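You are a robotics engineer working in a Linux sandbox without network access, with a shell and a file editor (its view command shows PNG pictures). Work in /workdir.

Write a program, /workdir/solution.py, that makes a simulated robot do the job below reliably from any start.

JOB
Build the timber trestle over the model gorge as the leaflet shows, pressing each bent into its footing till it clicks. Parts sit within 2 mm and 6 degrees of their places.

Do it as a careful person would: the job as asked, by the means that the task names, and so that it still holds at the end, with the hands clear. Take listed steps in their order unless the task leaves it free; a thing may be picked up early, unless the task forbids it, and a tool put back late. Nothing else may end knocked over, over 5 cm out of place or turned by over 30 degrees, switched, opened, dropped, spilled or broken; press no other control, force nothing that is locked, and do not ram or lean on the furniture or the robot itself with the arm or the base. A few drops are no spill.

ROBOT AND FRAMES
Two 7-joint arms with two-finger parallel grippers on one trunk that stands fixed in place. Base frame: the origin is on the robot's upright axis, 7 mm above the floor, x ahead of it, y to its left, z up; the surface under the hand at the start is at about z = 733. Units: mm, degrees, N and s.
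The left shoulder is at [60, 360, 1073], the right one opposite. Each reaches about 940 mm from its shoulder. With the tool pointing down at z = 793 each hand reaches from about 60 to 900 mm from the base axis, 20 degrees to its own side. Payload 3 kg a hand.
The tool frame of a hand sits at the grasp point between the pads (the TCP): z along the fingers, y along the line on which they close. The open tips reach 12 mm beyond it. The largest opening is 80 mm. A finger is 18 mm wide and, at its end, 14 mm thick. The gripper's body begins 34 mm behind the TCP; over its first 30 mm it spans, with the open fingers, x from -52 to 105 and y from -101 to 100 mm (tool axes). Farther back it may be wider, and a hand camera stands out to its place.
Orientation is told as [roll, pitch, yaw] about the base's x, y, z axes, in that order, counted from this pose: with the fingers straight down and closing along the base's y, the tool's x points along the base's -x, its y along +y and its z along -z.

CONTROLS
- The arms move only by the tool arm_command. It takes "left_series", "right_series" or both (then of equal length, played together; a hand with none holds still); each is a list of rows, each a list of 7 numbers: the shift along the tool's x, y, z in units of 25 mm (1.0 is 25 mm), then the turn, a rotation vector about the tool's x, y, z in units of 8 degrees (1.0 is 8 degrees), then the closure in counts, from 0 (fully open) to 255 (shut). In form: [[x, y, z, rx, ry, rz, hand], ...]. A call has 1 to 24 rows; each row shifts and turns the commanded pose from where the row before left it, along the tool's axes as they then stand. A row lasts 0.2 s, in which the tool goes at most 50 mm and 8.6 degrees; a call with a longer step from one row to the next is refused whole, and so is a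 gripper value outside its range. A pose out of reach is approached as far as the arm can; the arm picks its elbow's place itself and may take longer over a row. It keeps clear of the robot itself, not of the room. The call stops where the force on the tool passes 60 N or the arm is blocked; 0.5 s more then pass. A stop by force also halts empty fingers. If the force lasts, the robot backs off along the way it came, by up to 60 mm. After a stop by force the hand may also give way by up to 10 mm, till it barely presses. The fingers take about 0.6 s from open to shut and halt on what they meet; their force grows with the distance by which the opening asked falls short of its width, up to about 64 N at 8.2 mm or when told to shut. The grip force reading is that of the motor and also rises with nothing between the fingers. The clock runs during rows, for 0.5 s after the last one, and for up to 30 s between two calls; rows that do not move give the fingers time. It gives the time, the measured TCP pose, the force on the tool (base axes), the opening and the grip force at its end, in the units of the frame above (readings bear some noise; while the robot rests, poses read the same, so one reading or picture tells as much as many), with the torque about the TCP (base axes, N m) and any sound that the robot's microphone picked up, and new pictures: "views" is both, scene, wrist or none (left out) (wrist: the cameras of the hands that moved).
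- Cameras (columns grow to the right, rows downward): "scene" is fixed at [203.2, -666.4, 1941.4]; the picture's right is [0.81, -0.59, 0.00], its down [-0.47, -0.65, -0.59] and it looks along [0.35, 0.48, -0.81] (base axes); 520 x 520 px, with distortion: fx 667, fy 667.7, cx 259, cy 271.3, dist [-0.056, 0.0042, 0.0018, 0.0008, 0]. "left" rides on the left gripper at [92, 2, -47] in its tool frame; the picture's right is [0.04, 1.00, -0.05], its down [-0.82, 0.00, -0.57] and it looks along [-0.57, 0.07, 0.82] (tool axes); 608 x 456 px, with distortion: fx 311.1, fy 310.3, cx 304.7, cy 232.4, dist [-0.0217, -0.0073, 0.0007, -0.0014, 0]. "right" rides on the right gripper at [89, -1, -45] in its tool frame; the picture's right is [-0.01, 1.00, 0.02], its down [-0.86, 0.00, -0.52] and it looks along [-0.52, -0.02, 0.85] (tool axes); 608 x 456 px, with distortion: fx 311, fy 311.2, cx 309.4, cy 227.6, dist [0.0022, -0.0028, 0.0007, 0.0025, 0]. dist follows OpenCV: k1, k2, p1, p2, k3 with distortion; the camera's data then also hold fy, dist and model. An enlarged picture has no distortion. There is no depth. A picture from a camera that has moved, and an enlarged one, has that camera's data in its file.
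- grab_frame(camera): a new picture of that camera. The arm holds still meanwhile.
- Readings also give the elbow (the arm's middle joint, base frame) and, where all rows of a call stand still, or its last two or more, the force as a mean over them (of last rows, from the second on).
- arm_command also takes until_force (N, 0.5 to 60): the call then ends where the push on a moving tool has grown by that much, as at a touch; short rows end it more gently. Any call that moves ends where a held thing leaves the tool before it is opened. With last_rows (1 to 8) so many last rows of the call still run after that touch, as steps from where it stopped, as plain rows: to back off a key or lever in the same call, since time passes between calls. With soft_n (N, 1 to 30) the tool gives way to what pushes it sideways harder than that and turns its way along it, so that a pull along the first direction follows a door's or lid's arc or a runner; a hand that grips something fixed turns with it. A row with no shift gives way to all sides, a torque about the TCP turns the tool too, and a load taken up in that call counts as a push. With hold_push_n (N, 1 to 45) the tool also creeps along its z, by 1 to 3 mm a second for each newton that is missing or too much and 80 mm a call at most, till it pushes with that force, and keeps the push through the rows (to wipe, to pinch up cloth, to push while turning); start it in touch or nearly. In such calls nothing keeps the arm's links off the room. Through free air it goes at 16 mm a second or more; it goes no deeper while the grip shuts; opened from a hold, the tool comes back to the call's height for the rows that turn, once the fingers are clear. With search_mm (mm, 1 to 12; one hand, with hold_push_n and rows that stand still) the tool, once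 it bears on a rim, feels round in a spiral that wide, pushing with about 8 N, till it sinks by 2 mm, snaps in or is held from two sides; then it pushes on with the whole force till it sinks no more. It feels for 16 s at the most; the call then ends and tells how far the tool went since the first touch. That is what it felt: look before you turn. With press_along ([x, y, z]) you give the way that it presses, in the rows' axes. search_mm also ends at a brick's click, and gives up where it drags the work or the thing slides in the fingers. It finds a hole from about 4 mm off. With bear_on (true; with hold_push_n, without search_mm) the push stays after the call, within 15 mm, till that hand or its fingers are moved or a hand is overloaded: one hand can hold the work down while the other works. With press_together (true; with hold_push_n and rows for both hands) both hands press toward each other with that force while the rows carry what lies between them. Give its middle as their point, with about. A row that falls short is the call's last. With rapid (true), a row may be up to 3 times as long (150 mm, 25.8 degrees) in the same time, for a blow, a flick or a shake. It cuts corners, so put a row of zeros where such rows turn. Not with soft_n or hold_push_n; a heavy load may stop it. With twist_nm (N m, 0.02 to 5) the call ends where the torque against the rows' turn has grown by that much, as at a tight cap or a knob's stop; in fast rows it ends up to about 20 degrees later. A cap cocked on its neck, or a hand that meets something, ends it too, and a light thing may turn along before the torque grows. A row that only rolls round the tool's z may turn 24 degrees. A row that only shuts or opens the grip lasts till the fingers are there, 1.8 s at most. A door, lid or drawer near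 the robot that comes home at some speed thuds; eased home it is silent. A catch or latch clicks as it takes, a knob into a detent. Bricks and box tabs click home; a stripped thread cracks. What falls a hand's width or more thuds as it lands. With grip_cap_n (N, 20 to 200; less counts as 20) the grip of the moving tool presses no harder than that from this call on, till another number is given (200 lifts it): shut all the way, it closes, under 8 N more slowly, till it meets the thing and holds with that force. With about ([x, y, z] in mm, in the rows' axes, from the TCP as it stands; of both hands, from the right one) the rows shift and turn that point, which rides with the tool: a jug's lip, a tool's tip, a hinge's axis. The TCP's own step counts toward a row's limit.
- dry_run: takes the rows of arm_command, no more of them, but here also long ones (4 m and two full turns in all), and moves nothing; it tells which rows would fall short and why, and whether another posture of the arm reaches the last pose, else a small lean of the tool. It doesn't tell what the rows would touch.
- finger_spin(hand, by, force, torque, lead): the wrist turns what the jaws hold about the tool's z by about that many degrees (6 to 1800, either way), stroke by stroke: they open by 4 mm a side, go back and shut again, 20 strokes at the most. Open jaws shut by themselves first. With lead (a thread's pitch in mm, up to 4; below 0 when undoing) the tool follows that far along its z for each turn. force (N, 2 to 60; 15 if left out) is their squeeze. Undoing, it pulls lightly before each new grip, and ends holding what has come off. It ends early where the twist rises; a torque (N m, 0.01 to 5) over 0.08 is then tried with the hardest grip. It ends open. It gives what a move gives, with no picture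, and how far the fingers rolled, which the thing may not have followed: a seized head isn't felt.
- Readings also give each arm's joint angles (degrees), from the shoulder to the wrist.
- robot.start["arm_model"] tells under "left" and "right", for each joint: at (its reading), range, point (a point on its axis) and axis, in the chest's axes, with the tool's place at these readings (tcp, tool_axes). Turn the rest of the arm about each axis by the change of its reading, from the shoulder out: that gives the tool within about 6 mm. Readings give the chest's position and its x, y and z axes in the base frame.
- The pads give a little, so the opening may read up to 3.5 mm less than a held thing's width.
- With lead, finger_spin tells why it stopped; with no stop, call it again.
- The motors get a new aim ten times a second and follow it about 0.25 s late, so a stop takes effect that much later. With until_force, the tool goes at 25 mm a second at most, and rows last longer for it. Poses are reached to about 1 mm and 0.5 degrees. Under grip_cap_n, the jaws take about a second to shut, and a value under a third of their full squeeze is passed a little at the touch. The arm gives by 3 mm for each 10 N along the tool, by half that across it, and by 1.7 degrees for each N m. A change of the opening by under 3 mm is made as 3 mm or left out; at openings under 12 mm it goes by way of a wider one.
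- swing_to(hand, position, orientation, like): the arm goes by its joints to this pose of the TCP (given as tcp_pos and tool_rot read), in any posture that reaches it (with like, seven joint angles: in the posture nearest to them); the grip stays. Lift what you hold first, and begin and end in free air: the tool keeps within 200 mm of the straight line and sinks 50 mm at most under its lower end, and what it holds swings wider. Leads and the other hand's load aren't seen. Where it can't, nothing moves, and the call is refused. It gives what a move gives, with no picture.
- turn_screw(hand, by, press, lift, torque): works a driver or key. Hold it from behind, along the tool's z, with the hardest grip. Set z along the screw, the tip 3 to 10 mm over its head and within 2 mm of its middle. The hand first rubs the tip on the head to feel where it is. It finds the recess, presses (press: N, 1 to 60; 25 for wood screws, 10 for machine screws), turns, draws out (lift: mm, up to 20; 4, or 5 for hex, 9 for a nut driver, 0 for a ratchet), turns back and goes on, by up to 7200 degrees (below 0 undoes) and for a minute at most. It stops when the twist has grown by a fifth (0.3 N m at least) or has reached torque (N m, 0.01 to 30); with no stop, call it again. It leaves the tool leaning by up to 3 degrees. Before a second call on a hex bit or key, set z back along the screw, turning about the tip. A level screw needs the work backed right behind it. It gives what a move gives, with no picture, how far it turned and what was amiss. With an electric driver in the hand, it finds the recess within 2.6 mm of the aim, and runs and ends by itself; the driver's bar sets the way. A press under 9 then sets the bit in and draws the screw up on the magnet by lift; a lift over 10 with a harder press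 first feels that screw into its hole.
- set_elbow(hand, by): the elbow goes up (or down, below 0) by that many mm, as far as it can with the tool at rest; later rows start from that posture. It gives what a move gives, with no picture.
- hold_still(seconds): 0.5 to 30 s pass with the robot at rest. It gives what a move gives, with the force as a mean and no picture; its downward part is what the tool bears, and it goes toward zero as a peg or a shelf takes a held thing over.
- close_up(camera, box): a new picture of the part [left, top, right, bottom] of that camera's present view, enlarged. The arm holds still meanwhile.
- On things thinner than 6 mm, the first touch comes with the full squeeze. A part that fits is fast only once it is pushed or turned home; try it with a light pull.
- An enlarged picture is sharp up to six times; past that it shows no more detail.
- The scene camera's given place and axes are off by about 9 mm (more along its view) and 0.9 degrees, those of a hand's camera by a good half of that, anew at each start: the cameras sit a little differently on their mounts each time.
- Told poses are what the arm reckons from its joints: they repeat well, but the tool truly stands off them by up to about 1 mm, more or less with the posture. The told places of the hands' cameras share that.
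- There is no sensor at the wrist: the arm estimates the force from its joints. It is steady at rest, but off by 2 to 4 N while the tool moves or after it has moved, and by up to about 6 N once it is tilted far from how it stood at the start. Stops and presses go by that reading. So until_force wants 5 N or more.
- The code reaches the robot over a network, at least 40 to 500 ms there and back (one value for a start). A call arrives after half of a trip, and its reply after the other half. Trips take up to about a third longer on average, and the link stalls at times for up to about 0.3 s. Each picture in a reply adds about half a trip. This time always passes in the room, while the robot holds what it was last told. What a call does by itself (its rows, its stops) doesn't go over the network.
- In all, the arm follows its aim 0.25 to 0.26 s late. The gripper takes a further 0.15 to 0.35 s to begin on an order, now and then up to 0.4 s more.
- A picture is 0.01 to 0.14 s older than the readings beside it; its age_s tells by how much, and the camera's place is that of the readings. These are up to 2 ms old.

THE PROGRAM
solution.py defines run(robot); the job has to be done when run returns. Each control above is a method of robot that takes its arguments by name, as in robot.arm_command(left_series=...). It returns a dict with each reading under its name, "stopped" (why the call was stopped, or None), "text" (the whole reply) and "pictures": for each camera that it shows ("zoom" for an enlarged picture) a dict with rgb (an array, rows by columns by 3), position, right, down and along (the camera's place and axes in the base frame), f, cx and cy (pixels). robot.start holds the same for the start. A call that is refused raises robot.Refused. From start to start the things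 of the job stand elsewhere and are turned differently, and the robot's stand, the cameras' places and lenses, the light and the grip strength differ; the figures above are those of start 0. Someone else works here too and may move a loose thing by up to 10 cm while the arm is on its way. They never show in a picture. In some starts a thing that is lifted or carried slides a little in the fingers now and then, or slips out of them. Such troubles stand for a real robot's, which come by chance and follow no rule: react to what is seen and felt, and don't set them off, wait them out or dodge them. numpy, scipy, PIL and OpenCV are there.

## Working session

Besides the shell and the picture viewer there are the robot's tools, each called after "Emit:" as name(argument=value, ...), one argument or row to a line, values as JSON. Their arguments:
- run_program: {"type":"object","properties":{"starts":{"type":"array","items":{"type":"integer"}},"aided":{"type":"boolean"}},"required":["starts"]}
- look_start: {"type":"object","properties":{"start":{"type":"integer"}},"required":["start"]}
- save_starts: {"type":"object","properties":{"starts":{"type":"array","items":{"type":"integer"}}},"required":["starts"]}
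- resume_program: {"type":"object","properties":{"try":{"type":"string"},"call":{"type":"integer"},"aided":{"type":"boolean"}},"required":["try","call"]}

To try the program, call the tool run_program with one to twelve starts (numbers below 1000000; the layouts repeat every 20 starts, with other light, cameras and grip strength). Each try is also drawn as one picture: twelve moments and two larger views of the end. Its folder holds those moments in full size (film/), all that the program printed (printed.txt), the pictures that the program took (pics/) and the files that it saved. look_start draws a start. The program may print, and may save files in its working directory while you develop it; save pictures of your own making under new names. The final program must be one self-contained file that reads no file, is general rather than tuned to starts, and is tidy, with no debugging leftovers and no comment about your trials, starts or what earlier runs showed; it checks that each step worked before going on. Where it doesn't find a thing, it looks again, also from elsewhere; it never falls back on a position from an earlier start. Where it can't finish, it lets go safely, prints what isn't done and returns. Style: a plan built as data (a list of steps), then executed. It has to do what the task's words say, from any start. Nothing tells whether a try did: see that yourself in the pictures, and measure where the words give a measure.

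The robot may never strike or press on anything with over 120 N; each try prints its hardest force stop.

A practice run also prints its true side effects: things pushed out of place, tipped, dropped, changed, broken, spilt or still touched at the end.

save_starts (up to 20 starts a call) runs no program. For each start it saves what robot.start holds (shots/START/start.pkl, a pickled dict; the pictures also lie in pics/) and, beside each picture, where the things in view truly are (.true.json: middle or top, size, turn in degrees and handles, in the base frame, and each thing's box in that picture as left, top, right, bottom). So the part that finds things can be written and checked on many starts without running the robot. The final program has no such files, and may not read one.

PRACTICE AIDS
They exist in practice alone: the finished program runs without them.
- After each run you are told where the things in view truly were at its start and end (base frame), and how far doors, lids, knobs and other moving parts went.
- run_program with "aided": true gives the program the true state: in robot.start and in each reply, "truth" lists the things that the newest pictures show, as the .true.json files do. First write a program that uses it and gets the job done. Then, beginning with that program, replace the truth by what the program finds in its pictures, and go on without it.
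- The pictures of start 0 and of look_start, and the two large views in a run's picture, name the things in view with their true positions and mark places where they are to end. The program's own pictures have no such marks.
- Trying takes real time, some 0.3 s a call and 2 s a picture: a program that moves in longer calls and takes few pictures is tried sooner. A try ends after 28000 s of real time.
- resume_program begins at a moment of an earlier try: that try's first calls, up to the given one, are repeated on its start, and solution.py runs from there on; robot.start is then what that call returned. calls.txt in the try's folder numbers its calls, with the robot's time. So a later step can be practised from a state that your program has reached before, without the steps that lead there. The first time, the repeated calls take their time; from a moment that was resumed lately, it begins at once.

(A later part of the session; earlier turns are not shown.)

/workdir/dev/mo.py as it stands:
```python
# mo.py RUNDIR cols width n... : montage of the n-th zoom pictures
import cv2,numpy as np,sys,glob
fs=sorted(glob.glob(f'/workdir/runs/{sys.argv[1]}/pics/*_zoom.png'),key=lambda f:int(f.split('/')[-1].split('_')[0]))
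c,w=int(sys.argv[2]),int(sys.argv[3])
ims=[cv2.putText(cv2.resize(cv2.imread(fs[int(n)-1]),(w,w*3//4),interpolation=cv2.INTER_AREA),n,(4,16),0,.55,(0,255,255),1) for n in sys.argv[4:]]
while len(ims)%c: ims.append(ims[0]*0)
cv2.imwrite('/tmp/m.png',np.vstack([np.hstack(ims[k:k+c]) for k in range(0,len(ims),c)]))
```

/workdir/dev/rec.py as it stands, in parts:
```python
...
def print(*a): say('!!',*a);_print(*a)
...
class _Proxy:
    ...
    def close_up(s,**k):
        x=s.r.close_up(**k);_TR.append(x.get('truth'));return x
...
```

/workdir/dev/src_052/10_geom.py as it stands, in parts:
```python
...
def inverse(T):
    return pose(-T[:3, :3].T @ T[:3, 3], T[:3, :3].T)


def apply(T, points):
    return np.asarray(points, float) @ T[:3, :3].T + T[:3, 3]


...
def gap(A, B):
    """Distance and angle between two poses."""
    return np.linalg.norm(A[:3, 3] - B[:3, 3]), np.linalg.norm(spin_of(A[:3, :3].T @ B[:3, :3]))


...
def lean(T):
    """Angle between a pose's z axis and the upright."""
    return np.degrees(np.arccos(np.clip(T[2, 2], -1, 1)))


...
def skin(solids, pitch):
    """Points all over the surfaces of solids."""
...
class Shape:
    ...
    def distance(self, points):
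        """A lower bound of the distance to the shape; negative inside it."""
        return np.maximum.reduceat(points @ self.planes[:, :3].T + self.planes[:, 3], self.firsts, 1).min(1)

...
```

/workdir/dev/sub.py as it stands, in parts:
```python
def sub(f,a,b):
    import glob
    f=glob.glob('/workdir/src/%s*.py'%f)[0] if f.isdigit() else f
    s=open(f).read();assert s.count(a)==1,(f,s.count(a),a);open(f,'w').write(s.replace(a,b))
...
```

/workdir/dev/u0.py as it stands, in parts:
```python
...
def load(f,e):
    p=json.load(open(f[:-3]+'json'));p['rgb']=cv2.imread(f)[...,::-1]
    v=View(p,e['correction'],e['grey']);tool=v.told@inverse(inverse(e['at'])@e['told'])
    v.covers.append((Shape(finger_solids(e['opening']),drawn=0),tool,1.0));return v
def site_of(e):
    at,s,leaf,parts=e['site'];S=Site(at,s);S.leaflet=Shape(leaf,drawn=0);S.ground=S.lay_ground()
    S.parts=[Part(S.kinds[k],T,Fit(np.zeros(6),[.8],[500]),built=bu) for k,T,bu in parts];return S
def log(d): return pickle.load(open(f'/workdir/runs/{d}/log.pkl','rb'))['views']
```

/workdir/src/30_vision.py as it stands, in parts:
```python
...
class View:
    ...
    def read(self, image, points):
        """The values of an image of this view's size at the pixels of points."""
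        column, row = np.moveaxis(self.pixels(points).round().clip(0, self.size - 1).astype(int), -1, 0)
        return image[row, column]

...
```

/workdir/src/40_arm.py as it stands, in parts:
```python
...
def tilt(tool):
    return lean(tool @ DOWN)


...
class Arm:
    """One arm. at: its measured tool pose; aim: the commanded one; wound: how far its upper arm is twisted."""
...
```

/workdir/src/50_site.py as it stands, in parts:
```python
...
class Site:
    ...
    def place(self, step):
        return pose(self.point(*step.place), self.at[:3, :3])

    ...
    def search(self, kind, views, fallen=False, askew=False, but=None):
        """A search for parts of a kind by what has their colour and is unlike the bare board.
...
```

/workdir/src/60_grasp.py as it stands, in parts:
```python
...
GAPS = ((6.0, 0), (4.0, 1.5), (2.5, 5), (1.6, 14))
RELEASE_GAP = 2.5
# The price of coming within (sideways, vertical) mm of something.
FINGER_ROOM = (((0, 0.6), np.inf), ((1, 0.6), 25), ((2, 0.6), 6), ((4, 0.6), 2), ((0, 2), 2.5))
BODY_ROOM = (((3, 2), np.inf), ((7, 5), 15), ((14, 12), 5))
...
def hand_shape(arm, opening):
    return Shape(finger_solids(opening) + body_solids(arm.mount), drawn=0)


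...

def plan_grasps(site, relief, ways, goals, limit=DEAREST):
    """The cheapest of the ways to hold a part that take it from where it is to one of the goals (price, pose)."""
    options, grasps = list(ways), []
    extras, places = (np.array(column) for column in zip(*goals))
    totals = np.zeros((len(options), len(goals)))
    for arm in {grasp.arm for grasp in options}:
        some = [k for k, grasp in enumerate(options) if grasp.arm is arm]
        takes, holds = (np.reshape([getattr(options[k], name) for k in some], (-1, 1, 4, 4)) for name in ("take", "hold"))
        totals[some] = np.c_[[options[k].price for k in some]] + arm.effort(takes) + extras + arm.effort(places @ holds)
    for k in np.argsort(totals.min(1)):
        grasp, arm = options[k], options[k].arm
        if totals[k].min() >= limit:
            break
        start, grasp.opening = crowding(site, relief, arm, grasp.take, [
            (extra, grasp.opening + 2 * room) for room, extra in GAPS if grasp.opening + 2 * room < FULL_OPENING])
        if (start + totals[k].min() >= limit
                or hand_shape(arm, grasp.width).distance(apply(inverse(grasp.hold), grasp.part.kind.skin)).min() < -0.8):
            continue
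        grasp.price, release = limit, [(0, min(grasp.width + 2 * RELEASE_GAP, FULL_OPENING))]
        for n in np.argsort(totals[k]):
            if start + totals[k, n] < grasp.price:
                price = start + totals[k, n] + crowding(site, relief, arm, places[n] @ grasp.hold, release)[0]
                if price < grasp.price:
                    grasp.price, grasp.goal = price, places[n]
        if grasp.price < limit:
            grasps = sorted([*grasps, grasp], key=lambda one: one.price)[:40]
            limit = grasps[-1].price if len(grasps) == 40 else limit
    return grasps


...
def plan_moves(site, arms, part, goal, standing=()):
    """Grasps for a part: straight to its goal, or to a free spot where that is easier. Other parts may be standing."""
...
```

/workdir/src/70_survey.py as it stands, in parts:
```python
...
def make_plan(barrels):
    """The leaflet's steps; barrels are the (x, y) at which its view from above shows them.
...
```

```bash
cd /workdir && sed -n 140,370p src/70_survey.py; sed -n 926,934p runs/057_start147/calls.txt; ls runs/057_start146/film runs/057_start147/pics | head -24
```

```text
            hands = (apply(T, body_points(arm)) for T in arm.path(*corners))
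            if (not self.site or all(map(self.site.clear_of_shelf, hands))) and arm.can_follow(*corners):
                return corners
            say('     no route', arm.name, round(height), target[:3, 3].round(), round(arm.wound))
        return None

    def travel(self, arm, target, load=None, but=None):
        self.make_room(arm, empty=load is None)
        if not (corners := self.route(arm, target, load, but)):
            raise Setback(f"the {arm.name} arm has no way there")
        self.busy.add(arm)
        arm.go(*corners, step=45 if load is None else 25, rest=3)

    def park(self, arm):
        """Take an arm off to its own side, and undo the twist that it gathers as it works."""
        if corners := self.route(arm, arm.park):
            arm.go(*corners)
        else:
            with suppress(Setback):
                arm.go(shift(z=max(PARK[2] - arm.aim[2, 3], 0)) @ arm.aim)
        if not corners or arm.wound > 15:
            arm.unwind()
        self.busy.discard(arm)

    def make_room(self, arm, empty=True):
        """Park the other arm; and this one for a moment, if it is empty and much twisted."""
        for other in self.busy - {arm}:
            self.park(other)
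        if empty and arm.wound > 45:
            self.park(arm)

    def free_air(self, arm, tool):
        hand = apply(tool, np.r_[body_points(arm), finger_points(FULL_OPENING)])
        return not self.site or (self.site.ground.clearance(hand, 14) > 35 and self.site.clutter.clearance(hand, 14) > 0)

    def look(self, arm, tools, points=None):
        """A picture of the points from the first of the tool poses that the arm gets to."""
        self.make_room(arm)
        arm.set_opening(FULL_OPENING)
        for tool in tools:
            if self.free_air(arm, tool) and arm.reaches(tool):
                with suppress(Setback):
                    self.travel(arm, tool)
                    break
        return arm.shoot(points)

    def look_from(self, arm, eye, target, points=None):
        tools = (tool for retreat in arm.retreats(eye) for tool in arm.view_poses(eye + retreat, target)[:8:4])
        return self.look(arm, tools, points)

    def find_gorge(self):
        for x, y in ((700, 0), (700, 250), (700, -250), (520, 0)):
            arm, middle = self.left if y >= 0 else self.right, np.array([x, y, 750])
            view = self.look_from(arm, middle + (-200, 0, 365), middle + (40, 0, 0))
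            at, score = spot_gorge(view, middle, (170, 280, 40), np.arange(-20, 21, 2), 2)
            if score > 0.4:
                self.site, self.sightings = Site(pose(at[:3, 3]) @ turned(z=heading(at)), USUAL_SCALE), []
                if self.calibrate(self.left) and self.calibrate(self.right):
                    return
        raise Failure("the gorge was not found")

    def calibrate(self, arm):
        """Look at the gorge from several sides, to learn where it is and how the camera sits on this hand."""
        greys = []
        for y, yaw, pitch, roll in CALIBRATION_VIEWS:
            site = self.site
            tool = arm.facing(site.point(0, arm.side * y, 30), 250, arm.side * yaw, pitch, arm.side * roll)
            view = self.look(arm, (pose(retreat) @ tool for retreat in arm.retreats(tool[:3, 3])),
                             apply(site.at, site.scale * RIMS * (2.2, 1.1, 1)))
            view.grey = view.tone(apply(site.at, site.scale * GRASS * (0.6, 1, 1))) - COLOURS["grass"][0]
            middle = view.at[:3, 3] + (site.at[:3, 3] - view.at[:3, 3]) * USUAL_SCALE / site.scale
            at, score = spot_gorge(view, middle, (15, 15, 18), heading(site.at) + np.arange(-3, 4), 1.2)
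            if score > 0.6:
                self.sightings.append(Sighting(arm, view.told, inverse(view.at) @ at, score ** 2))
                self.site = Site(*reconcile(self.sightings, self.arms))
                greys.append(view.tone(apply(at, USUAL_SCALE * RIMS)))
                arm.grey = np.median(greys, 0)
            if len(greys) == 5:
                break
        return len(greys) >= 4

    def read_leaflet(self):
        """Notes where the leaflet stands, and returns the places of the barrels in its view from above."""
        site, shape = self.site, leaflet_shape(1.0)
        for arm, eye in ((self.right, (-80, -60, 340)), (self.left, (-60, 20, 320)), (self.right, (-150, -150, 400))):
            view = self.look_from(arm, site.point(*eye), site.point(170, -40, 40))
            places = np.concatenate([grid(site.point(170, 0, z), (130, 200, 0), 6) for z in range(-26, 7, 8)])
            search = Search(shape, apply(PLAN_VIEW, PLAN_SCALE * GRASS * (1, 1, 0)), [view], [view.likeness(*COLOURS["grass"])])
            for guess in search.find([turned(z=yaw) for yaw in range(-20, 21, 2)], places, 4, (3, 3, 4, 0, 0, 1), 2):
                at, fit = fit_pose(shape, [view], guess, (4, 4, 6, 0.1, 0.3, 1), (6, 4, 3, 2), tries=6)
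                if fit.score > 0.68 and (barrels := spot_barrels(arm.shoot(apply(at, shape.solids[1][0])), at)):
                    eye = view.at[:3, 3]
                    scale = (site.table + SHEET_FOOT - eye[2]) / (at[2, 3] - eye[2])
                    site.add_leaflet(pose(eye + scale * (at[:3, 3] - eye), at[:3, :3]), scale)
                    return barrels
        raise Failure("the leaflet could not be read")

    def survey(self, wanted=None, turn=0):
        """Look over the whole table. Each turn looks from other places."""
        site, views = self.site, []
        for arm in sorted(self.arms, key=lambda arm: arm not in self.busy):
            for eye, target in SURVEY_VIEWS:
                eye, target = (site.point(x, arm.side * y, z) for x, y, z in (eye, target))
                views.append(self.look_from(arm, eye + apply(turned(z=130 * turn), (50 * (turn > 0), 0, 0)), target))
        site.find_parts(views, site.point(-20, 0), (380, 580), wanted)
        return views

    def views_round(self, points, count, turn=0):
        """Enlarged pictures of the points from up to three sides."""
        middle = (points.min(0) + points.max(0)) / 2
        arm = max(self.arms, key=lambda arm: arm.side * middle[1] + 300 * (arm in self.busy))
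        height = max(self.site.table + 290, middle[2] + 200) - middle[2]
        return [self.look_from(arm, middle + apply(turned(z=35 * turn), (x, arm.side * y, height)), middle, points)
                for x, y in ((-110, -70), (-50, 140), (70, 30))[:count]]

    def inspect(self, part, turn):
        """Look closely at where a part is believed to be, and find the loose parts there anew."""
        site, middle, half = self.site, part.middle, part.kind.shape.radius + part.doubt
        points = block(2 * half, 2 * half, site.table, max(site.table + 40, middle[2]), middle).reshape(-1, 3)
        found = site.find_parts(self.views_round(points, 3, turn), middle, (half, half), part.kind)
        for other in found:
            other.sure = (other.kind.colour == part.kind.colour and part.doubt == NEAR and other.fit.score > 0.55 - 0.02 * turn
                          and np.abs(other.middle - middle)[:2].max() < half - 5)
        if not any(other.kind is part.kind and (other.sure or part.doubt == FAR) for other in found):
            site.mistaken.append(part)

    def locate(self, kind, count=1):
        """The loose parts of a kind whose poses are known from close by; at least that many."""
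        site = self.site
        for turn in range(10 + count):
            if len(sure := [part for part in site.loose(kind) if part.sure]) >= count:
                return sure
            part = max((part for part in site.loose(kind) if not part.sure), key=site.belief, default=None)
            if part and turn - count not in (2, 6):
                self.inspect(part, turn)
            else:
                self.survey(kind, turn + 1)
        raise Failure(f"a loose {kind.name} was not found")

    def follow_board(self):
        """Look whether the board has slid."""
        site = self.site
        turns, places = [turned(z=heading(site.at) + yaw) for yaw in range(-8, 9)], grid(site.at[:3, 3], (45, 45, 0), 2)
        for turn in range(3):
            views = self.views_round(apply(site.at, site.gorge.corners), 2, turn)
            search = Search(site.gorge, site.scale * GRASS, views, [view.likeness(*COLOURS["grass"]) for view in views])
            fits = [fit_pose(site.gorge, views, guess, (3, 3, 0, 0, 0, 0.8), (4, 2.5, 1.5, 1), site.covers()[1:], tries=6)
                    for guess in (site.at, *search.find(turns, places, 1.5, (1.5, 1.5, 0, 0, 0, 0.6)))]
            at, fit = max(fits, key=lambda found: found[1].score)
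            say('   board', at[:3, 3] - site.at[:3, 3], round(gap(at, site.at)[1], 2), round(fit.score, 2))
            if fit.score > 0.55:
                if np.any(np.greater(gap(at, site.at), (1.5, 0.4))):
                    site.move(at)
                return
        raise Failure("the gorge is no longer where it was")

    def align(self, view, but):
        """Correct a picture's pose by the gorge and what is built on it."""
        site = self.site
        pivot, covers = site.at @ shift(z=60), [*site.covers(but)[1:], (but.kind.hull, but.at, 1.5)]
        things = [(site.gorge, site.at), *[(part.kind.shape, part.at) for part in site.parts if part.built and part is not but]]
        sights = [(view, shape, [cover for cover in [(site.gorge, site.at, -0.4), *covers] if cover[1] is not at])
                  for shape, at in things]

        def camera(values):
            return pivot @ inverse(nudged(pivot, values)) @ view.at

        def fit_from(start):
            return fit_edges(sights, lambda values: [inverse(camera(values)) @ at for _, at in things],
                             (0.8, 0.8, 0.6, 0.12, 0.12, 0.2), (2.2, 1.5, 1, 0.7, 0.5), start, 200)

        fit = fit_from(site.drift)
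        for angle in (0, 180, 60, 240, 120, 300):
            if fit.score < 0.54:
                other = fit_from(site.drift + np.r_[apply(turned(z=angle), (2, 0, 0)), 0, 0, 0])
                fit = other if other.score > fit.score + 0.04 else fit
        say('     align', fit.values, round(fit.score, 2), sum(fit.counts))
        if fit.score > 0.42:
            site.drifts.append(fit.values)
            view.at, view.wobble = camera(fit.values), 0.05
        else:
            view.at = camera(site.drift)

    def watch(self, arm, part):
        """The other arm, brought to where its camera sees the part under this hand from a second side."""
        other, middle = self.other(arm), part.middle
        if other in self.busy:
            return other
        shape, covers = part.kind.shape, [*self.site.covers(part), (hand_shape(arm, round(arm.opening)), arm.at, 2.0)]
        telling = np.flatnonzero(shape.lengths < 120)[::3]
        own = unit((arm.at @ arm.mount)[:3, 3] - middle)
        forearm = np.linspace(apply(arm.at, (0, 0, -WRIST_LENGTH)), arm.shoulder, 12)

        def outlook(eye):
            points = apply(part.at, shape.points[shape.edges_seen(apply(inverse(part.at), eye), telling)])
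            hidden = np.any([cover.hides(apply(inverse(at), eye), apply(inverse(at), points), grow)
                             for cover, at, grow in covers], 0)
            return np.sum(~hidden) * (min(np.linalg.norm(np.cross(unit(eye - middle), own)), 0.7) - (eye - middle)[0] / 2000)

        def clear(tool):
            hand = hand_shape(other, FULL_OPENING)
            return (hand.distance(apply(inverse(tool) @ arm.at, body_points(arm))).min() > 50
                    and hand.distance(apply(inverse(tool), forearm)).min() > 140)

        ways = [apply(turned(z=-other.side * azimuth) @ turned(y=rise), (-1, 0, 0))
                for azimuth in range(10, 101, 15) for rise in (30, 42)]
        ways.sort(key=lambda way: -outlook(middle + 400 * way))
        eyes = [middle + distance * way for way in ways for distance in (370, 420, 480)]
        for tool in (tool for eye in eyes for tool in other.view_poses(eye, middle)[:2]):
            corners = self.free_air(other, tool) and clear(tool) and self.route(other, tool)
            if corners and all(map(clear, other.path(*corners))):
                self.busy.add(other)
                other.set_opening(FULL_OPENING)
                say('   watcher', apply(inverse(self.site.at), (tool @ other.mount)[:3, 3]), other.attitude(tool))
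                other.go(*corners, rest=4)
                return other
        raise Setback("the other hand cannot get a view of it")

    def views_under(self, arm, part):
        """Aligned pictures of a part in or under a hand: by that hand and, end by end, by the other."""
        other = self.watch(arm, part)
        skin = part.kind.skin[np.argsort(part.kind.skin[:, 1])]
        views = [other.shoot(apply(part.at, piece), 16) for piece in np.array_split(skin, int(np.ptp(skin[:, 1]) / 110) + 1)[::2]]
        for view in views:
            view.covers.append((hand_shape(arm, round(arm.opening)), arm.at, 1.5))
        views.append(arm.shoot(apply(part.at, skin.clip(-80, 80)), 25))
        for view in views:
            self.align(view, part)
        return views


926 1693.1 s arm_command
927 1693.3 s close_up
928 1695.2 s arm_command
929 1698.1 s arm_command
930 1700.2 s arm_command
931 1702.8 s arm_command
932 1704.0 s arm_command
933 1704.2 s dry_run
934 1708.7 s arm_command
runs/057_start146/film:
00_0s.png
01_39s.png
02_111s.png
03_160s.png
04_255s.png
05_360s.png
06_553s.png
07_761s.png
08_944s.png
09_1108s.png
10_1364s.png
11_1535s.png

runs/057_start147/pics:
000_left.json
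000_left.png
000_right.json
000_right.png
000_scene.json
000_scene.png
006_zoom.json
006_zoom.png
010_zoom.json
```

```bash
cd /workdir && python3 dev/mo.py runs/057_start147 3 420 246 248 249 252 254 255 2>&1 | tail -2 || cat dev/mo.py
```

```text
                                           ~~^^^^^^^^^^
IndexError: list index out of range
```

```bash
cd /workdir && cat dev/mo.py; python3 dev/mo.py 057_start147 3 420 246 248 249 252 254 255 2>&1 | tail -2
```

```text
# mo.py RUNDIR cols width n... : montage of the n-th zoom pictures
import cv2,numpy as np,sys,glob
fs=sorted(glob.glob(f'/workdir/runs/{sys.argv[1]}/pics/*_zoom.png'),key=lambda f:int(f.split('/')[-1].split('_')[0]))
c,w=int(sys.argv[2]),int(sys.argv[3])
ims=[cv2.putText(cv2.resize(cv2.imread(fs[int(n)-1]),(w,w*3//4),interpolation=cv2.INTER_AREA),n,(4,16),0,.55,(0,255,255),1) for n in sys.argv[4:]]
while len(ims)%c: ims.append(ims[0]*0)
cv2.imwrite('/tmp/m.png',np.vstack([np.hstack(ims[k:k+c]) for k in range(0,len(ims),c)]))
```

View /tmp/m.png

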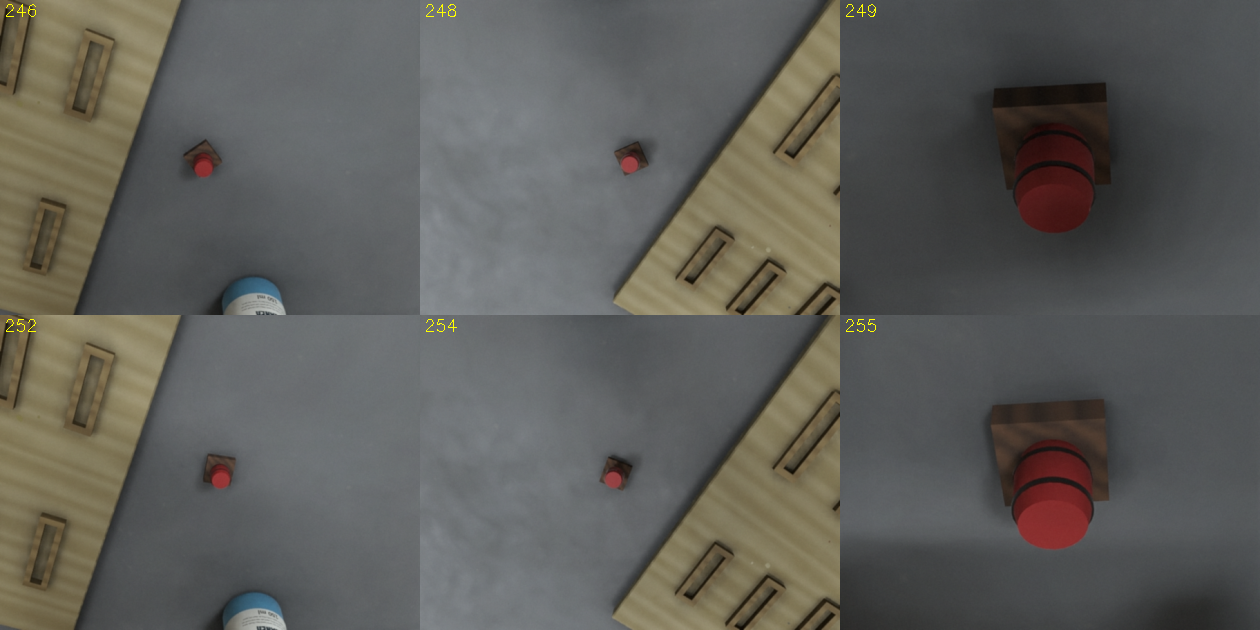

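```bash
cd /workdir; cat > solution.py <<'E'
import numpy as np
def show(t,r): print(t,r['stopped'],r['left_tcp_pos'],r['left_tool_rot'],r['left_force'],r['left_width'],r['left_finger_force'],[ (x.get('name'),x.get('middle'),x.get('turn')) for x in r.get('truth') or [] if 'barrel' in x.get('name','')])
def run(robot):
    show('start',robot.start)
    r=robot.arm_command(left_series=[[0,0,0,0,0,0,255]]*3,views='wrist');show('shut',r)
    r=robot.close_up(camera='left',box=[230,230,382,344])
E
```

```text
(no output)
```

Emit:
resume_program(
  try="057_start147",
  call=931,
  aided=true,
)

```text
start 147: the program ran to its end; ended at 1704 s after 2 calls; force stops 1, the hardest at 110 N; side effects: tr barrel0 is still touched; picture: runs/058_start147/film.png
truly, at the start (base frame, mm): stone abutment middle [845.0, -278.0, 750.0], turned 130.0 degrees; fire barrel platform middle [650.0, 370.0, 751.0], turned -27.0 degrees; stone abutment middle [822.0, -73.0, 763.0], turned 123.0 degrees; fire barrel platform middle [566.0, 151.0, 751.0], turned 152.0 degrees; stringer span middle [657.0, -203.0, 761.0], turned -84.0 degrees; stringer span middle [711.0, -197.0, 761.0], turned -84.0 degrees; stringer span middle [765.0, -191.0, 761.0], turned -84.0 degrees; bridge track middle [658.0, 27.0, 766.0], turned -84.0 degrees; short trestle bent middle [613.0, 269.0, 774.0], turned 111.0 degrees; medium trestle bent middle [721.0, 267.0, 783.0], turned 104.0 degrees; tall trestle bent middle [637.0, 187.0, 790.0], turned 91.0 degrees; medium trestle bent middle [737.0, 303.0, 783.0], turned 96.0 degrees; short trestle bent middle [613.0, 233.0, 774.0], turned 93.0 degrees; model gorge middle [736.0, 35.0, 788.0], turned -84.0 degrees; trestle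 board middle [715.0, 33.0, 752.0], turned -84.0 degrees
truly, at the end (base frame, mm): fire barrel platform middle [651.0, 370.0, 751.0], turned -26.0 degrees; stone abutment middle [750.0, -92.0, 825.0], turned 96.0 degrees; stringer span middle [746.0, -57.0, 839.0], turned -84.0 degrees; stringer span middle [736.0, 36.0, 839.0], turned -84.0 degrees; bridge track middle [736.0, 36.0, 846.0], turned -84.0 degrees; medium trestle bent middle [741.0, -10.0, 808.0], turned 96.0 degrees; tall trestle bent middle [736.0, 36.0, 801.0], turned 96.0 degrees; medium trestle bent middle [731.0, 83.0, 808.0], turned 96.0 degrees; short trestle bent middle [746.0, -56.0, 817.0], turned 96.0 degrees; trestle board middle [716.0, 34.0, 752.0], turned -84.0 degrees; model gorge middle [736.0, 36.0, 788.0], turned -84.0 degrees
start None [650.7, 372.0, 759.7] [-0.1, -10.1, 63.5] [1.3, -0.8, 1.7] 23.8 0.1 [('fire barrel platform', None, None), ('fire barrel platform', None, None)]
shut stopped in row 1 (left hand): the force on the tool passed its limit at 110 N (the readings are from after the stop); the commanded pose is now the measured one [652.2, 370.9, 761.6] [0.0, -10.6, 63.4] [0.0, 0.6, -1.3] 10.1 55.3 [('fire barrel platform', None, None), ('fire barrel platform', None, None)]
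```

```bash
cd /workdir && cat > /tmp/h.py <<'E'
import numpy as np
def show(t,r): print(t,r['stopped'],r['time_s'],r['left_tcp_pos'],r['left_tool_rot'],r['left_force'],r['left_width'],r['left_finger_force'])
def c(o): return round(255*(1-o/80))
E
cat /tmp/h.py - > solution.py <<'E'
def run(robot):
    print([x for x in robot.start['truth'] if 'barrel' in x['name']])
    for o in (20.5,17.3,14.1,11,0):
        r=robot.arm_command(left_series=[[0,0,0,0,0,0,c(o)]]*3);show(o,r)
        if o in (17.3,14.1): robot.close_up(camera='left',box=[230,290,382,404])
E
```

```text
(no output)
```

Emit:
resume_program(
  try="057_start147",
  call=931,
  aided=true,
)

```text
start 147: the program ran to its end; ended at 1709 s after 7 calls; force stops 0; side effects: tr barrel0 is still touched; picture: runs/059_start147/film.png
truly, at the start (base frame, mm): stone abutment middle [845.0, -278.0, 750.0], turned 130.0 degrees; fire barrel platform middle [650.0, 370.0, 751.0], turned -27.0 degrees; stone abutment middle [822.0, -73.0, 763.0], turned 123.0 degrees; fire barrel platform middle [566.0, 151.0, 751.0], turned 152.0 degrees; stringer span middle [657.0, -203.0, 761.0], turned -84.0 degrees; stringer span middle [711.0, -197.0, 761.0], turned -84.0 degrees; stringer span middle [765.0, -191.0, 761.0], turned -84.0 degrees; bridge track middle [658.0, 27.0, 766.0], turned -84.0 degrees; short trestle bent middle [613.0, 269.0, 774.0], turned 111.0 degrees; medium trestle bent middle [721.0, 267.0, 783.0], turned 104.0 degrees; tall trestle bent middle [637.0, 187.0, 790.0], turned 91.0 degrees; medium trestle bent middle [737.0, 303.0, 783.0], turned 96.0 degrees; short trestle bent middle [613.0, 233.0, 774.0], turned 93.0 degrees; model gorge middle [736.0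, 35.0, 788.0], turned -84.0 degrees; trestle board middle [715.0, 33.0, 752.0], turned -84.0 degrees
truly, at the end (base frame, mm): fire barrel platform middle [649.0, 369.0, 751.0], turned -27.0 degrees; stone abutment middle [750.0, -92.0, 825.0], turned 96.0 degrees; stringer span middle [746.0, -57.0, 839.0], turned -84.0 degrees; stringer span middle [736.0, 36.0, 839.0], turned -84.0 degrees; bridge track middle [736.0, 36.0, 846.0], turned -84.0 degrees; medium trestle bent middle [741.0, -10.0, 808.0], turned 96.0 degrees; tall trestle bent middle [736.0, 36.0, 801.0], turned 96.0 degrees; medium trestle bent middle [731.0, 83.0, 808.0], turned 96.0 degrees; short trestle bent middle [746.0, -56.0, 817.0], turned 96.0 degrees; trestle board middle [716.0, 34.0, 752.0], turned -84.0 degrees; model gorge middle [736.0, 36.0, 788.0], turned -84.0 degrees
[{'name': 'fire barrel platform', 'centre': [650.0, 370.0, 751.0], 'size': [17.0, 17.0, 18.0], 'yaw': -27.0, 'tilt': 0, 'foot_top_z': [742.0, 760.0]}]
20.5 None 1704.1 [650.7, 372.0, 759.7] [0.2, -10.5, 63.4] [1.9, 0.5, 0.9] 20.9 0.1
17.3 None 1705.3 [650.8, 371.9, 759.7] [0.2, -10.5, 63.4] [1.7, 0.6, 0.9] 17.6 0.0
14.1 None 1706.9 [650.8, 371.9, 759.7] [0.2, -10.5, 63.4] [1.9, 0.4, 0.8] 15.8 15.9
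11 stopped in row 2 (left hand): the held thing left the tool; the commanded pose is now the measured one 1708.0 [650.1, 371.6, 760.1] [0.1, -10.2, 63.4] [-0.2, 0.3, 2.0] 10.8 15.9
0 stopped in row 1 (left hand): the held thing left the tool; the commanded pose is now the measured one 1709.0 [650.2, 371.5, 760.1] [0.2, -10.2, 63.3] [0.4, 0.2, 0.3] 10.4 53.7
```

```bash
cd /workdir; cat /tmp/h.py - > solution.py <<'E'
def run(robot):
    r=robot.arm_command(left_series=[[0,0,0,0,0,0,255]]*3,grip_cap_n=60);show(0,r)
    r=robot.arm_command(left_series=[[0,0,0,0,0,0,255]]*3);show(0,r)
E
```

```text
(no output)
```

Emit:
resume_program(
  try="057_start147",
  call=931,
)

```text
start 147: the program ran to its end; ended at 1706 s after 2 calls; force stops 1, the hardest at 110 N; side effects: tr barrel0 is still touched; picture: runs/060_start147/film.png
truly, at the start (base frame, mm): stone abutment middle [845.0, -278.0, 750.0], turned 130.0 degrees; fire barrel platform middle [650.0, 370.0, 751.0], turned -27.0 degrees; stone abutment middle [822.0, -73.0, 763.0], turned 123.0 degrees; fire barrel platform middle [566.0, 151.0, 751.0], turned 152.0 degrees; stringer span middle [657.0, -203.0, 761.0], turned -84.0 degrees; stringer span middle [711.0, -197.0, 761.0], turned -84.0 degrees; stringer span middle [765.0, -191.0, 761.0], turned -84.0 degrees; bridge track middle [658.0, 27.0, 766.0], turned -84.0 degrees; short trestle bent middle [613.0, 269.0, 774.0], turned 111.0 degrees; medium trestle bent middle [721.0, 267.0, 783.0], turned 104.0 degrees; tall trestle bent middle [637.0, 187.0, 790.0], turned 91.0 degrees; medium trestle bent middle [737.0, 303.0, 783.0], turned 96.0 degrees; short trestle bent middle [613.0, 233.0, 774.0], turned 93.0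 degrees; model gorge middle [736.0, 35.0, 788.0], turned -84.0 degrees; trestle board middle [715.0, 33.0, 752.0], turned -84.0 degrees
truly, at the end (base frame, mm): fire barrel platform middle [651.0, 369.0, 751.0], turned -26.0 degrees; stone abutment middle [750.0, -92.0, 825.0], turned 96.0 degrees; stringer span middle [746.0, -57.0, 839.0], turned -84.0 degrees; stringer span middle [736.0, 36.0, 839.0], turned -84.0 degrees; bridge track middle [736.0, 36.0, 846.0], turned -84.0 degrees; medium trestle bent middle [741.0, -10.0, 808.0], turned 96.0 degrees; tall trestle bent middle [736.0, 36.0, 801.0], turned 96.0 degrees; medium trestle bent middle [731.0, 83.0, 808.0], turned 96.0 degrees; short trestle bent middle [746.0, -56.0, 817.0], turned 96.0 degrees; trestle board middle [716.0, 34.0, 752.0], turned -84.0 degrees; model gorge middle [736.0, 36.0, 788.0], turned -84.0 degrees
0 stopped in row 1 (left hand): the force on the tool passed its limit at 110 N (the readings are from after the stop); the commanded pose is now the measured one 1704.0 [652.2, 370.9, 761.6] [0.0, -10.6, 63.4] [0.0, 0.6, -1.3] 10.1 55.3
0 None 1705.7 [652.1, 370.9, 761.8] [0.0, -10.6, 63.4] [1.0, 0.6, -1.6] 10.1 55.3
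```

```bash
cd /workdir && sed -n 60,154p src/20_kit.py; cat dev/t19.py | head -40; cat dev/u0.py
```

```text
def fixture_solids():
    """The board, the track's stand, the gorge's corner brackets and the bents' holders."""
    return [block(260, 640, -BOARD_THICKNESS, 0, (-22, 0)), *[block(24, 12, 0, 8, at) for at in TRACK_STAND],
            *[block(29, 29, 0, 8, (x, y)) for x in (-35, 35) for y in (-144, 144)], *itertools.chain(*holder_solids())]


# The leaflet's frame lies at the middle of its lower edge. On the sheet, x runs up and y to the left.
SHEET = turned(y=-60)
PLAN_VIEW = SHEET @ shift(43.6, -95.6)
PLAN_SCALE = 175 / 300
SHEET_FOOT = 4.3


def leaflet_shape(scale):
    """The sheet and, on it, the drawing of the trestle from above."""
    return Shape([scale * apply(SHEET, block(286.4, 400, -0.3, 0, (143.2, 0))),
                  scale * apply(PLAN_VIEW, PLAN_SCALE * block(84, 300, 0, 0.2))], step=3)


def bent_solids(sill, height, cap):
    foot, under = sill / 2 - 3, height - 5
    solids = [block(sill, 7, 0, 6), block(cap, 8, under, height)]
    solids += [np.array([ring(3.8, 3.8, 6, (k * foot, 0)), ring(3.8, 3.8, under, (k * 12, 0))])
               for k in (-1, -1 / 3, 1 / 3, 1)]
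    pegs = [(5.2, -29), (5.2, 29)] if cap > sill else [(18, 0)]
    solids += [solid for length, x in pegs for solid in peg(length, 5.2, height, height + 3.5, (x, 0))]
    storeys = np.linspace((foot, 7), (12, under - 1), 3 if height > 50 else 2)
    braces = [[(-a, za - 1.3), (b, zb - 1.3), (b, zb + 1.3), (-a, za + 1.3)]
              for (a, za), (b, zb) in [*itertools.pairwise(storeys), *zip(storeys[1:-1], storeys[1:-1])]]
    return solids + [slab(brace, 1.9, 2.8) * (side, side, 1) for brace in braces for side in (-1, 1)]


@dataclass
class Grip:
    """Two opposite faces or corners of a part: the point between them, the axis across them and their distance."""
    point: np.ndarray
    axis: np.ndarray
    width: float
    cost: float
    corners: bool = False


class Kind:
    """One sort of part.

    rests: turns that lay it on its other faces; core: points that show its colour; raised: the height of the stand
    that it comes on; pitch: that of its ties, if it has any; socket: only that tells its underside from its top;
    underside: its colour there, if that is another.
    """

    def __init__(self, name, count, scale, solids, hull, grips, rests, core, colour,
                 symmetry=2, raised=0.0, pitch=0.0, socket=False, underside=None, sketch=None, drawn=None):
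        self.name, self.count, self.colour, self.underside = name, count, colour, underside or colour
        self.raised, self.pitch, self.socket = scale * raised, scale * pitch, socket
        self.shape = Shape([scale * s for s in solids], drawn, 0.7)
        self.sketch = Shape([scale * s for s in sketch or solids])
        self.hull = Shape([scale * s for s in hull], drawn=0)
        self.skin = skin(self.hull.solids, 5)
        self.core = scale * np.array(core, float)
        self.grips = [Grip(scale * np.array(p, float), unit(a), scale * w, *more) for p, a, w, *more in grips]
        self.twins = [turned(z=360 * k / symmetry) for k in range(symmetry)]
        self.rolls = [turned(z=angle) for angle in ((0, -15, 15, -30, 30, 45) if symmetry == 4 else (0,))]
        self.rests = [self.grounded(turned(*turn)) for turn in [(0, 0, 0), *rests]]

    def grounded(self, turn):
        """The pose with that turn in which the part's middle is over the origin and its lowest point at z = 0."""
        x, y, _ = apply(turn, self.shape.middle)
        return shift(-x, -y, -apply(turn, self.shape.corners)[:, 2].min()) @ turn


def make_kinds(scale):
    X, Y, Z = np.eye(3)
    kinds = []
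    for name, count, sill, height, cap in (
            ("tall bent", 1, 56, 72, 34), ("medium bent", 2, 48, 58, 76), ("short bent", 2, 40, 38, 34)):
        solids = bent_solids(sill, height, cap)
        kinds.append(Kind(
            name, count, scale, solids,
            hull=[np.array([ring(sill + 2, 7, 0), ring(29, 7, height)]), block(cap, 8, height - 5, height + 3.5)],
            grips=[*[((x, 0, height - 2.5), Y, 8, abs(x) / 2) for x in (0, -7, 7)],
                   ((0, 0, height - 2.5), X, cap, 15), ((0, 0, 3), X, sill, 20)],
            rests=[(90, 0, 0)], sketch=solids[:6], drawn=6, colour="dark timber",
            core=[*[k * s[0].mean(0) + (1 - k) * s[1].mean(0) for s in solids[2:6] for k in (0.25, 0.75)],
                  *[(k * (length - 6), 0, z) for length, z in ((sill, 3), (cap, height - 2)) for k in (-0.5, -0.3, 0.3, 0.5)]]))
    kinds.append(Kind(
        "abutment", 2, scale, [*walls(22.6, 8.6, 9.95, 5.95, 0, 5), block(42.5, 20.5, 5, 17.9)],
        hull=[block(42.5, 20.5, 0, 18)],
        grips=[*[((x, 0, z), Y, 20, abs(x) / 3 + (z - 10) / 2) for x in (0, -14, 14) for z in (10, 15)],
               *[((0, 0, z), X, 42, z / 2 - 4) for z in (10, 15)], *[((x, 0, 9), Z, 18, 2 + abs(x) / 3) for x in (0, -14, 14)],
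               *[((0, 0, 13), (42, k * y, 0), 47, 25, True) for k in (-1, 1) for y in (12, 20, 28)],
               *[((0, y, 9), (42, 0, k * z), 46, 25, True) for k in (-1, 1) for y in (-5, 5) for z in (11, 18, 26, 33)]],
        rests=[(90, 0, 0), (180, 0, 0), (0, 90, 0)], socket=True, sketch=[block(42.5, 20.5, 0, 18)], colour="stone",
        core=[(x, y, z) for x in (-16, 16) for y in (-5, 5) for z in (5, 13)]))
    kinds.append(Kind(
"offline planner over the whole plan"
exec(open('/workdir/dev/tools.py').read())
import time
class FakeRobot:
    Refused=RuntimeError
    def __init__(s,i): s.start=pickle.load(open(f'/workdir/shots/{i%20}/start.pkl','rb'))
def fullsite(i):
    r=Run(i);at,sc,L,k,parts,cl=pickle.load(open(f'/workdir/dev/site{i}.pkl','rb'))
    S=Site(at,sc);S.add_leaflet(L,k);S.clutter=Relief(cl.astype(np.float32));G,_=trueG(r);dz=at[2,3]-G[2,3]
    for n,T,t in trueparts(r):
        K=S.kinds[n];c=np.add(t['centre'],(0,0,dz))
        near=[U for m,U in parts if m==n and abs(lean(U)-t['tilt'])<15 and np.linalg.norm(apply(U,K.shape.middle)-c)<3.5]
        if near: S.parts.append(Part(K,near[0]))
        else:
            if t['tilt']>5: print('   (no fit for tilted',n,t['tilt'],')');T=T@turned(y=t['tilt'])
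            S.parts.append(Part(K,pose(c-apply(T,K.shape.middle))@T))
    rob=FakeRobot(i);arms=[Arm(rob,'left'),Arm(rob,'right')]
    return S,arms
def desc(gs,goal):
    if not gs: return 'NONE'
    g=gs[0];tw=gap(g.twist,np.eye(4))[1]
    return f'{g.arm.name[0]}{g.price:.0f} t{tilt(g.take):.0f}/{tilt(g.put):.0f} w{g.width:.0f}+{g.opening-g.width:.0f}'+(f' tw{tw:.0f}' if g.rough else '')+(f' ST{lean(g.goal):.0f}' if gap(g.goal,goal)[0]>1 else '')
def settle_on(p,T):
    up=T[2,:3];f=max((r@t for r in p.kind.rests for t in p.kind.twins),key=lambda f:f[2,:3]@up)
    a=np.degrees(np.arccos(np.clip(f[2,:3]@up,-1,1)));U=T@turned(*-a*unit(np.cross(f[2,:3],up)))
    if abs(U[2,:3]@f[2,:3]-1)>1e-3: U=T@turned(*a*unit(np.cross(f[2,:3],up)))
    p.at=shift(z=apply(T,p.kind.shape.corners)[:,2].min()-apply(U,p.kind.shape.corners)[:,2].min())@U
if __name__=='__main__':
  for i in map(int,sys.argv[1:]):
    S,arms=fullsite(i);o=[];plan=make_plan([(-29,50),(29,-50)]);G=lambda st:S.at@pose(S.scale*np.array(st.place));T0=time.time()
    for name in ('track','abutment','stringer','platform'):
        k=max(n for n,st in enumerate(plan) if st.part==name);ghost=[Part(S.kinds[st.part],G(st)) for st in plan[:k]];goal=G(plan[k])
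        for p in S.loose(S.kinds[name]):
            if min(g.kind.hull.distance(apply(inverse(g.at),[p.middle]))[0] for g in ghost)>130: continue
            t0=time.time();later=plan_moves(S,arms,p,goal,ghost)
            if later and later[0].price<DETOUR_PRICE+10: continue
            R=S.relief(p);now=plan_detours(S,R,arms,p,later[0].price-10 if later else DEAREST)
            if name!='track' or not now: o.append(f'CLEAR {name[:4]} {desc(later,goal)} -> {desc(now,goal)} {time.time()-t0:.0f}s')
            if now: settle_on(p,now[0].goal)
    for step in plan:
import sys,pickle,glob,json,numpy as np,cv2
sys.path.insert(0,'/workdir')
from solution import *
np.set_printoptions(precision=2,suppress=True,linewidth=200)
def files(d): return sorted(glob.glob(f'/workdir/runs/{d}/pics/*_zoom.png'),key=lambda f:int(f.split('/')[-1].split('_')[0]))
def load(f,e):
    p=json.load(open(f[:-3]+'json'));p['rgb']=cv2.imread(f)[...,::-1]
    v=View(p,e['correction'],e['grey']);tool=v.told@inverse(inverse(e['at'])@e['told'])
    v.covers.append((Shape(finger_solids(e['opening']),drawn=0),tool,1.0));return v
def site_of(e):
    at,s,leaf,parts=e['site'];S=Site(at,s);S.leaflet=Shape(leaf,drawn=0);S.ground=S.lay_ground()
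    S.parts=[Part(S.kinds[k],T,Fit(np.zeros(6),[.8],[500]),built=bu) for k,T,bu in parts];return S
def log(d): return pickle.load(open(f'/workdir/runs/{d}/log.pkl','rb'))['views']
```

```bash
cd /workdir && python3 - <<'E'
exec(open('/workdir/dev/sub.py').read())
sub('60','''        if (start + totals[k].min() >= limit
                or hand_shape(arm, grasp.width).distance(apply(inverse(grasp.hold), grasp.part.kind.skin)).min() < -0.8):
            continue
''','''        if start + totals[k].min() >= limit:
            continue
        start += grazing(grasp)
''')
sub('60','''def plan_grasps(site''','''def grazing(grasp):
    """The price of the hand's coming near to what stands out on the part beyond the faces that it grips."""
    points = apply(inverse(grasp.hold), grasp.part.kind.skin)
    room = hand_shape(grasp.arm, grasp.width).distance(points)
    ledges = np.abs(points[:, 1]) > grasp.width / 2 + 0.8
    return np.inf if room.min() < -0.8 else 20 * (LEDGE_ROOM - room[ledges].min(initial=LEDGE_ROOM))


def plan_grasps(site''')
sub('60','''RELEASE_GAP = 2.5
''','''RELEASE_GAP = 2.5
LEDGE_ROOM = 2.8
''')
E
sh dev/final.sh; cat dev/u8.py | head -20; grep -n "def distance" -A8 src/10_geom.py; grep -n "def skin" -A14 src/10_geom.py
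```

```text
unused ['_', '__str__', 'run']
undefined []
lines 2253 long []
from u0 import *
import time
V=log('056_start132')
class R: pass
R.start=pickle.load(open('/workdir/shots/0/start.pkl','rb'))
arms=[Arm(R,n,[]) for n in ('left','right')]
for n,dy in ((207,0),(207,-35),(207,35),(26,0)):
    e=V[n];S=site_of(e);k=S.kinds['track'];tr=S.loose(k)[0];tr.at=shift(y=dy)@tr.at
    t=time.time();print(tr.middle,lean(tr.at))
    for a,s,e in plan_drags(S,arms,tr)[:3]:
        P=apply(s,finger_points(0));print(' drag',a.name,s[:3,3],e[:3,3],a.attitude(s),P[P[:,2].argmin()])
    print(time.time()-t)
    for g in plan_moves(S,arms,tr,pose(S.point(0,0,93),S.at[:3,:3]))[:3]:
        tip=apply(inverse(g.take)@tr.at,[(x,g.hold[1,3],2) for x in (-15.4,15.4)])
        print(' grasp',g.arm.name,round(g.price),g.rough,g.take[:3,3],g.arm.attitude(g.take),g.goal[:3,3],round(lean(g.goal)),tip.ravel())
    print(time.time()-t)
147:    def distance(self, points):
148-        """A lower bound of the distance to the shape; negative inside it."""
149-        return np.maximum.reduceat(points @ self.planes[:, :3].T + self.planes[:, 3], self.firsts, 1).min(1)
150-
151-    def meets(self, eye, points, grow):
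152-        """After what share of the way from the eye to each point the shape is met; 1 if it is not."""
153-        shares = np.ones(len(points))
154-        near = np.linalg.norm(np.cross(unit(points - eye), self.middle - eye), axis=1) < self.radius + 2
155-        if near.any():
100:def skin(solids, pitch):
101-    """Points all over the surfaces of solids."""
102-    points = []
103-    for low, high in solids:
104-        n = len(low)
105-        quads = [(low[i], low[(i + 1) % n], high[i], high[(i + 1) % n]) for i in range(n)]
106-        for a, b, c, d in quads + [end[[0, n // 4, 3 * n // 4, n // 2]] for end in (low, high)]:
107-            across, up = (int(np.linalg.norm(p - a) / pitch) + 2 for p in (b, c))
108-            points.append(np.linspace(np.linspace(a, b, across), np.linspace(c, d, across), up).reshape(-1, 3))
109-    return np.unique(np.concatenate(points).round(2), axis=0)
110-
111-
112-class Shape:
113-    """A union of convex solids, with points along the edges of the first `drawn` of them."""
114-
```

```bash
cd /workdir && cat > dev/u9.py <<'E'
from u0 import *
import solution,re,time
class R: pass
R.start=pickle.load(open('/workdir/shots/0/start.pkl','rb'))
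arms=[Arm(R,n,[]) for n in ('left','right')]
plan=make_plan([(-29,50),(29,-50)])
def room(g):
    P=apply(inverse(g.hold),skin(g.part.kind.hull.solids,.7));l=np.abs(P[:,1])>g.width/2+.8
    return hand_shape(g.arm,g.width).distance(P)[l].min(initial=99)
for d in sys.argv[2:]:
    V=log(d);step=None
    for l in open(f'/workdir/runs/{d}/log.txt'):
        if 'STEP' in l: step=l.split('STEP ')[1].strip()
        if 'GRASP' in l and re.search(sys.argv[1],l):
            n=int(l[1:4]);S=site_of(V[n]);xyz=np.array(re.findall(r'-?\d+',l.split('from')[1].split(']')[0]),float)
            p=min(S.parts,key=lambda p:np.linalg.norm(p.middle-xyz))
            st=next((s for s in plan if str(s)==step and s.part==p.kind.name),None) or next(s for s in plan if s.part==p.kind.name)
            o=[]
            for lr in (-9,2.8):
                solution.LEDGE_ROOM=lr
                gs=plan_moves(S,arms,p,S.place(st))
                g=gs[0] if gs else None
                o.append(f'{g.arm.name[0]}{g.price:.0f} w{g.width:.0f} t{tilt(g.take):.0f} z{g.hold[2,3]:.1f} room {room(g):.1f} {"ST" if gap(g.goal,S.place(st))[0]>1 else ""}' if g else 'NONE')
            if o[0]!=o[1] or p.kind.name=='platform': print(d[-3:],p.kind.name,round(lean(p.at)),' | '.join(o),flush=True)
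E
cd dev && timeout 560 python3 u9.py platform 057_start14{0,1,2,3,4,5,6,7,8,9}
```

```text
140 platform 0 r4 w12 t0 z18.7 room 2.2  | r7 w12 t0 z20.6 room 4.2 
140 platform 0 r5 w12 t0 z18.6 room 2.2  | r7 w12 t0 z20.6 room 4.2 
141 platform 0 r3 w12 t0 z19.4 room 2.6  | r6 w12 t0 z21.4 room 4.6 
141 platform 0 r4 w12 t0 z19.4 room 2.6  | r7 w12 t0 z21.4 room 4.6 
142 platform 0 r4 w12 t0 z19.3 room 2.6  | r6 w12 t0 z21.3 room 4.6 
142 platform 0 l5 w12 t0 z18.8 room 2.1  | l7 w12 t0 z21.3 room 4.6 
143 platform 0 l4 w12 t0 z19.0 room 2.4  | l6 w12 t0 z21.0 room 4.4 
143 platform 0 r5 w12 t0 z18.5 room 1.9  | r7 w12 t0 z21.0 room 4.4 
144 platform 0 l3 w12 t0 z19.0 room 2.4  | l6 w12 t0 z21.0 room 4.4 
144 platform 104 l72 w17 t45 z6.8 room 99.0 ST | l72 w17 t45 z6.8 room 99.0 ST
144 platform 0 r4 w12 t0 z19.0 room 2.4  | r7 w12 t0 z21.0 room 4.4 
145 platform 1 l4 w12 t1 z19.3 room 2.5  | l7 w12 t1 z21.3 room 4.5 
145 platform 0 r6 w12 t0 z19.3 room 2.5  | r8 w12 t0 z21.3 room 4.5 
145 platform 0 r5 w12 t0 z19.2 room 2.5  | r7 w12 t0 z21.3 room 4.5 
146 platform 0 l4 w11 t0 z18.5 room 2.1  | l7 w11 t0 z20.5 room 4.1 
146 platform 0 r7 w11 t5 z18.8 room 1.5  | r10 w11 t0 z20.5 room 4.1 
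146 platform 0 r7 w11 t5 z18.8 room 1.5  | r10 w11 t0 z20.5 room 4.1 
147 platform 0 l28 w17 t0 z12.4 room 99.0  | l28 w17 t0 z12.4 room 99.0 
147 platform 0 l10 w12 t10 z19.1 room 1.2  | l12 w12 t5 z20.6 room 3.5 
147 platform 0 l10 w12 t10 z19.1 room 1.2  | l14 w12 t10 z21.4 room 3.2 
148 platform 0 l4 w11 t0 z18.6 room 2.1  | l7 w11 t0 z20.5 room 4.1 
148 platform 0 r7 w11 t5 z18.8 room 1.6  | r10 w11 t0 z20.5 room 4.1 
148 platform 0 r8 w11 t5 z18.8 room 1.6  | r10 w11 t0 z20.5 room 4.1 
148 platform 0 r8 w11 t5 z18.8 room 1.6  | r10 w11 t0 z20.5 room 4.1 
149 platform 0 l3 w12 t0 z19.0 room 2.4  | l6 w12 t0 z21.0 room 4.4 
149 platform 0 r5 w12 t0 z18.5 room 1.9  | r7 w12 t0 z21.0 room 4.4 
```

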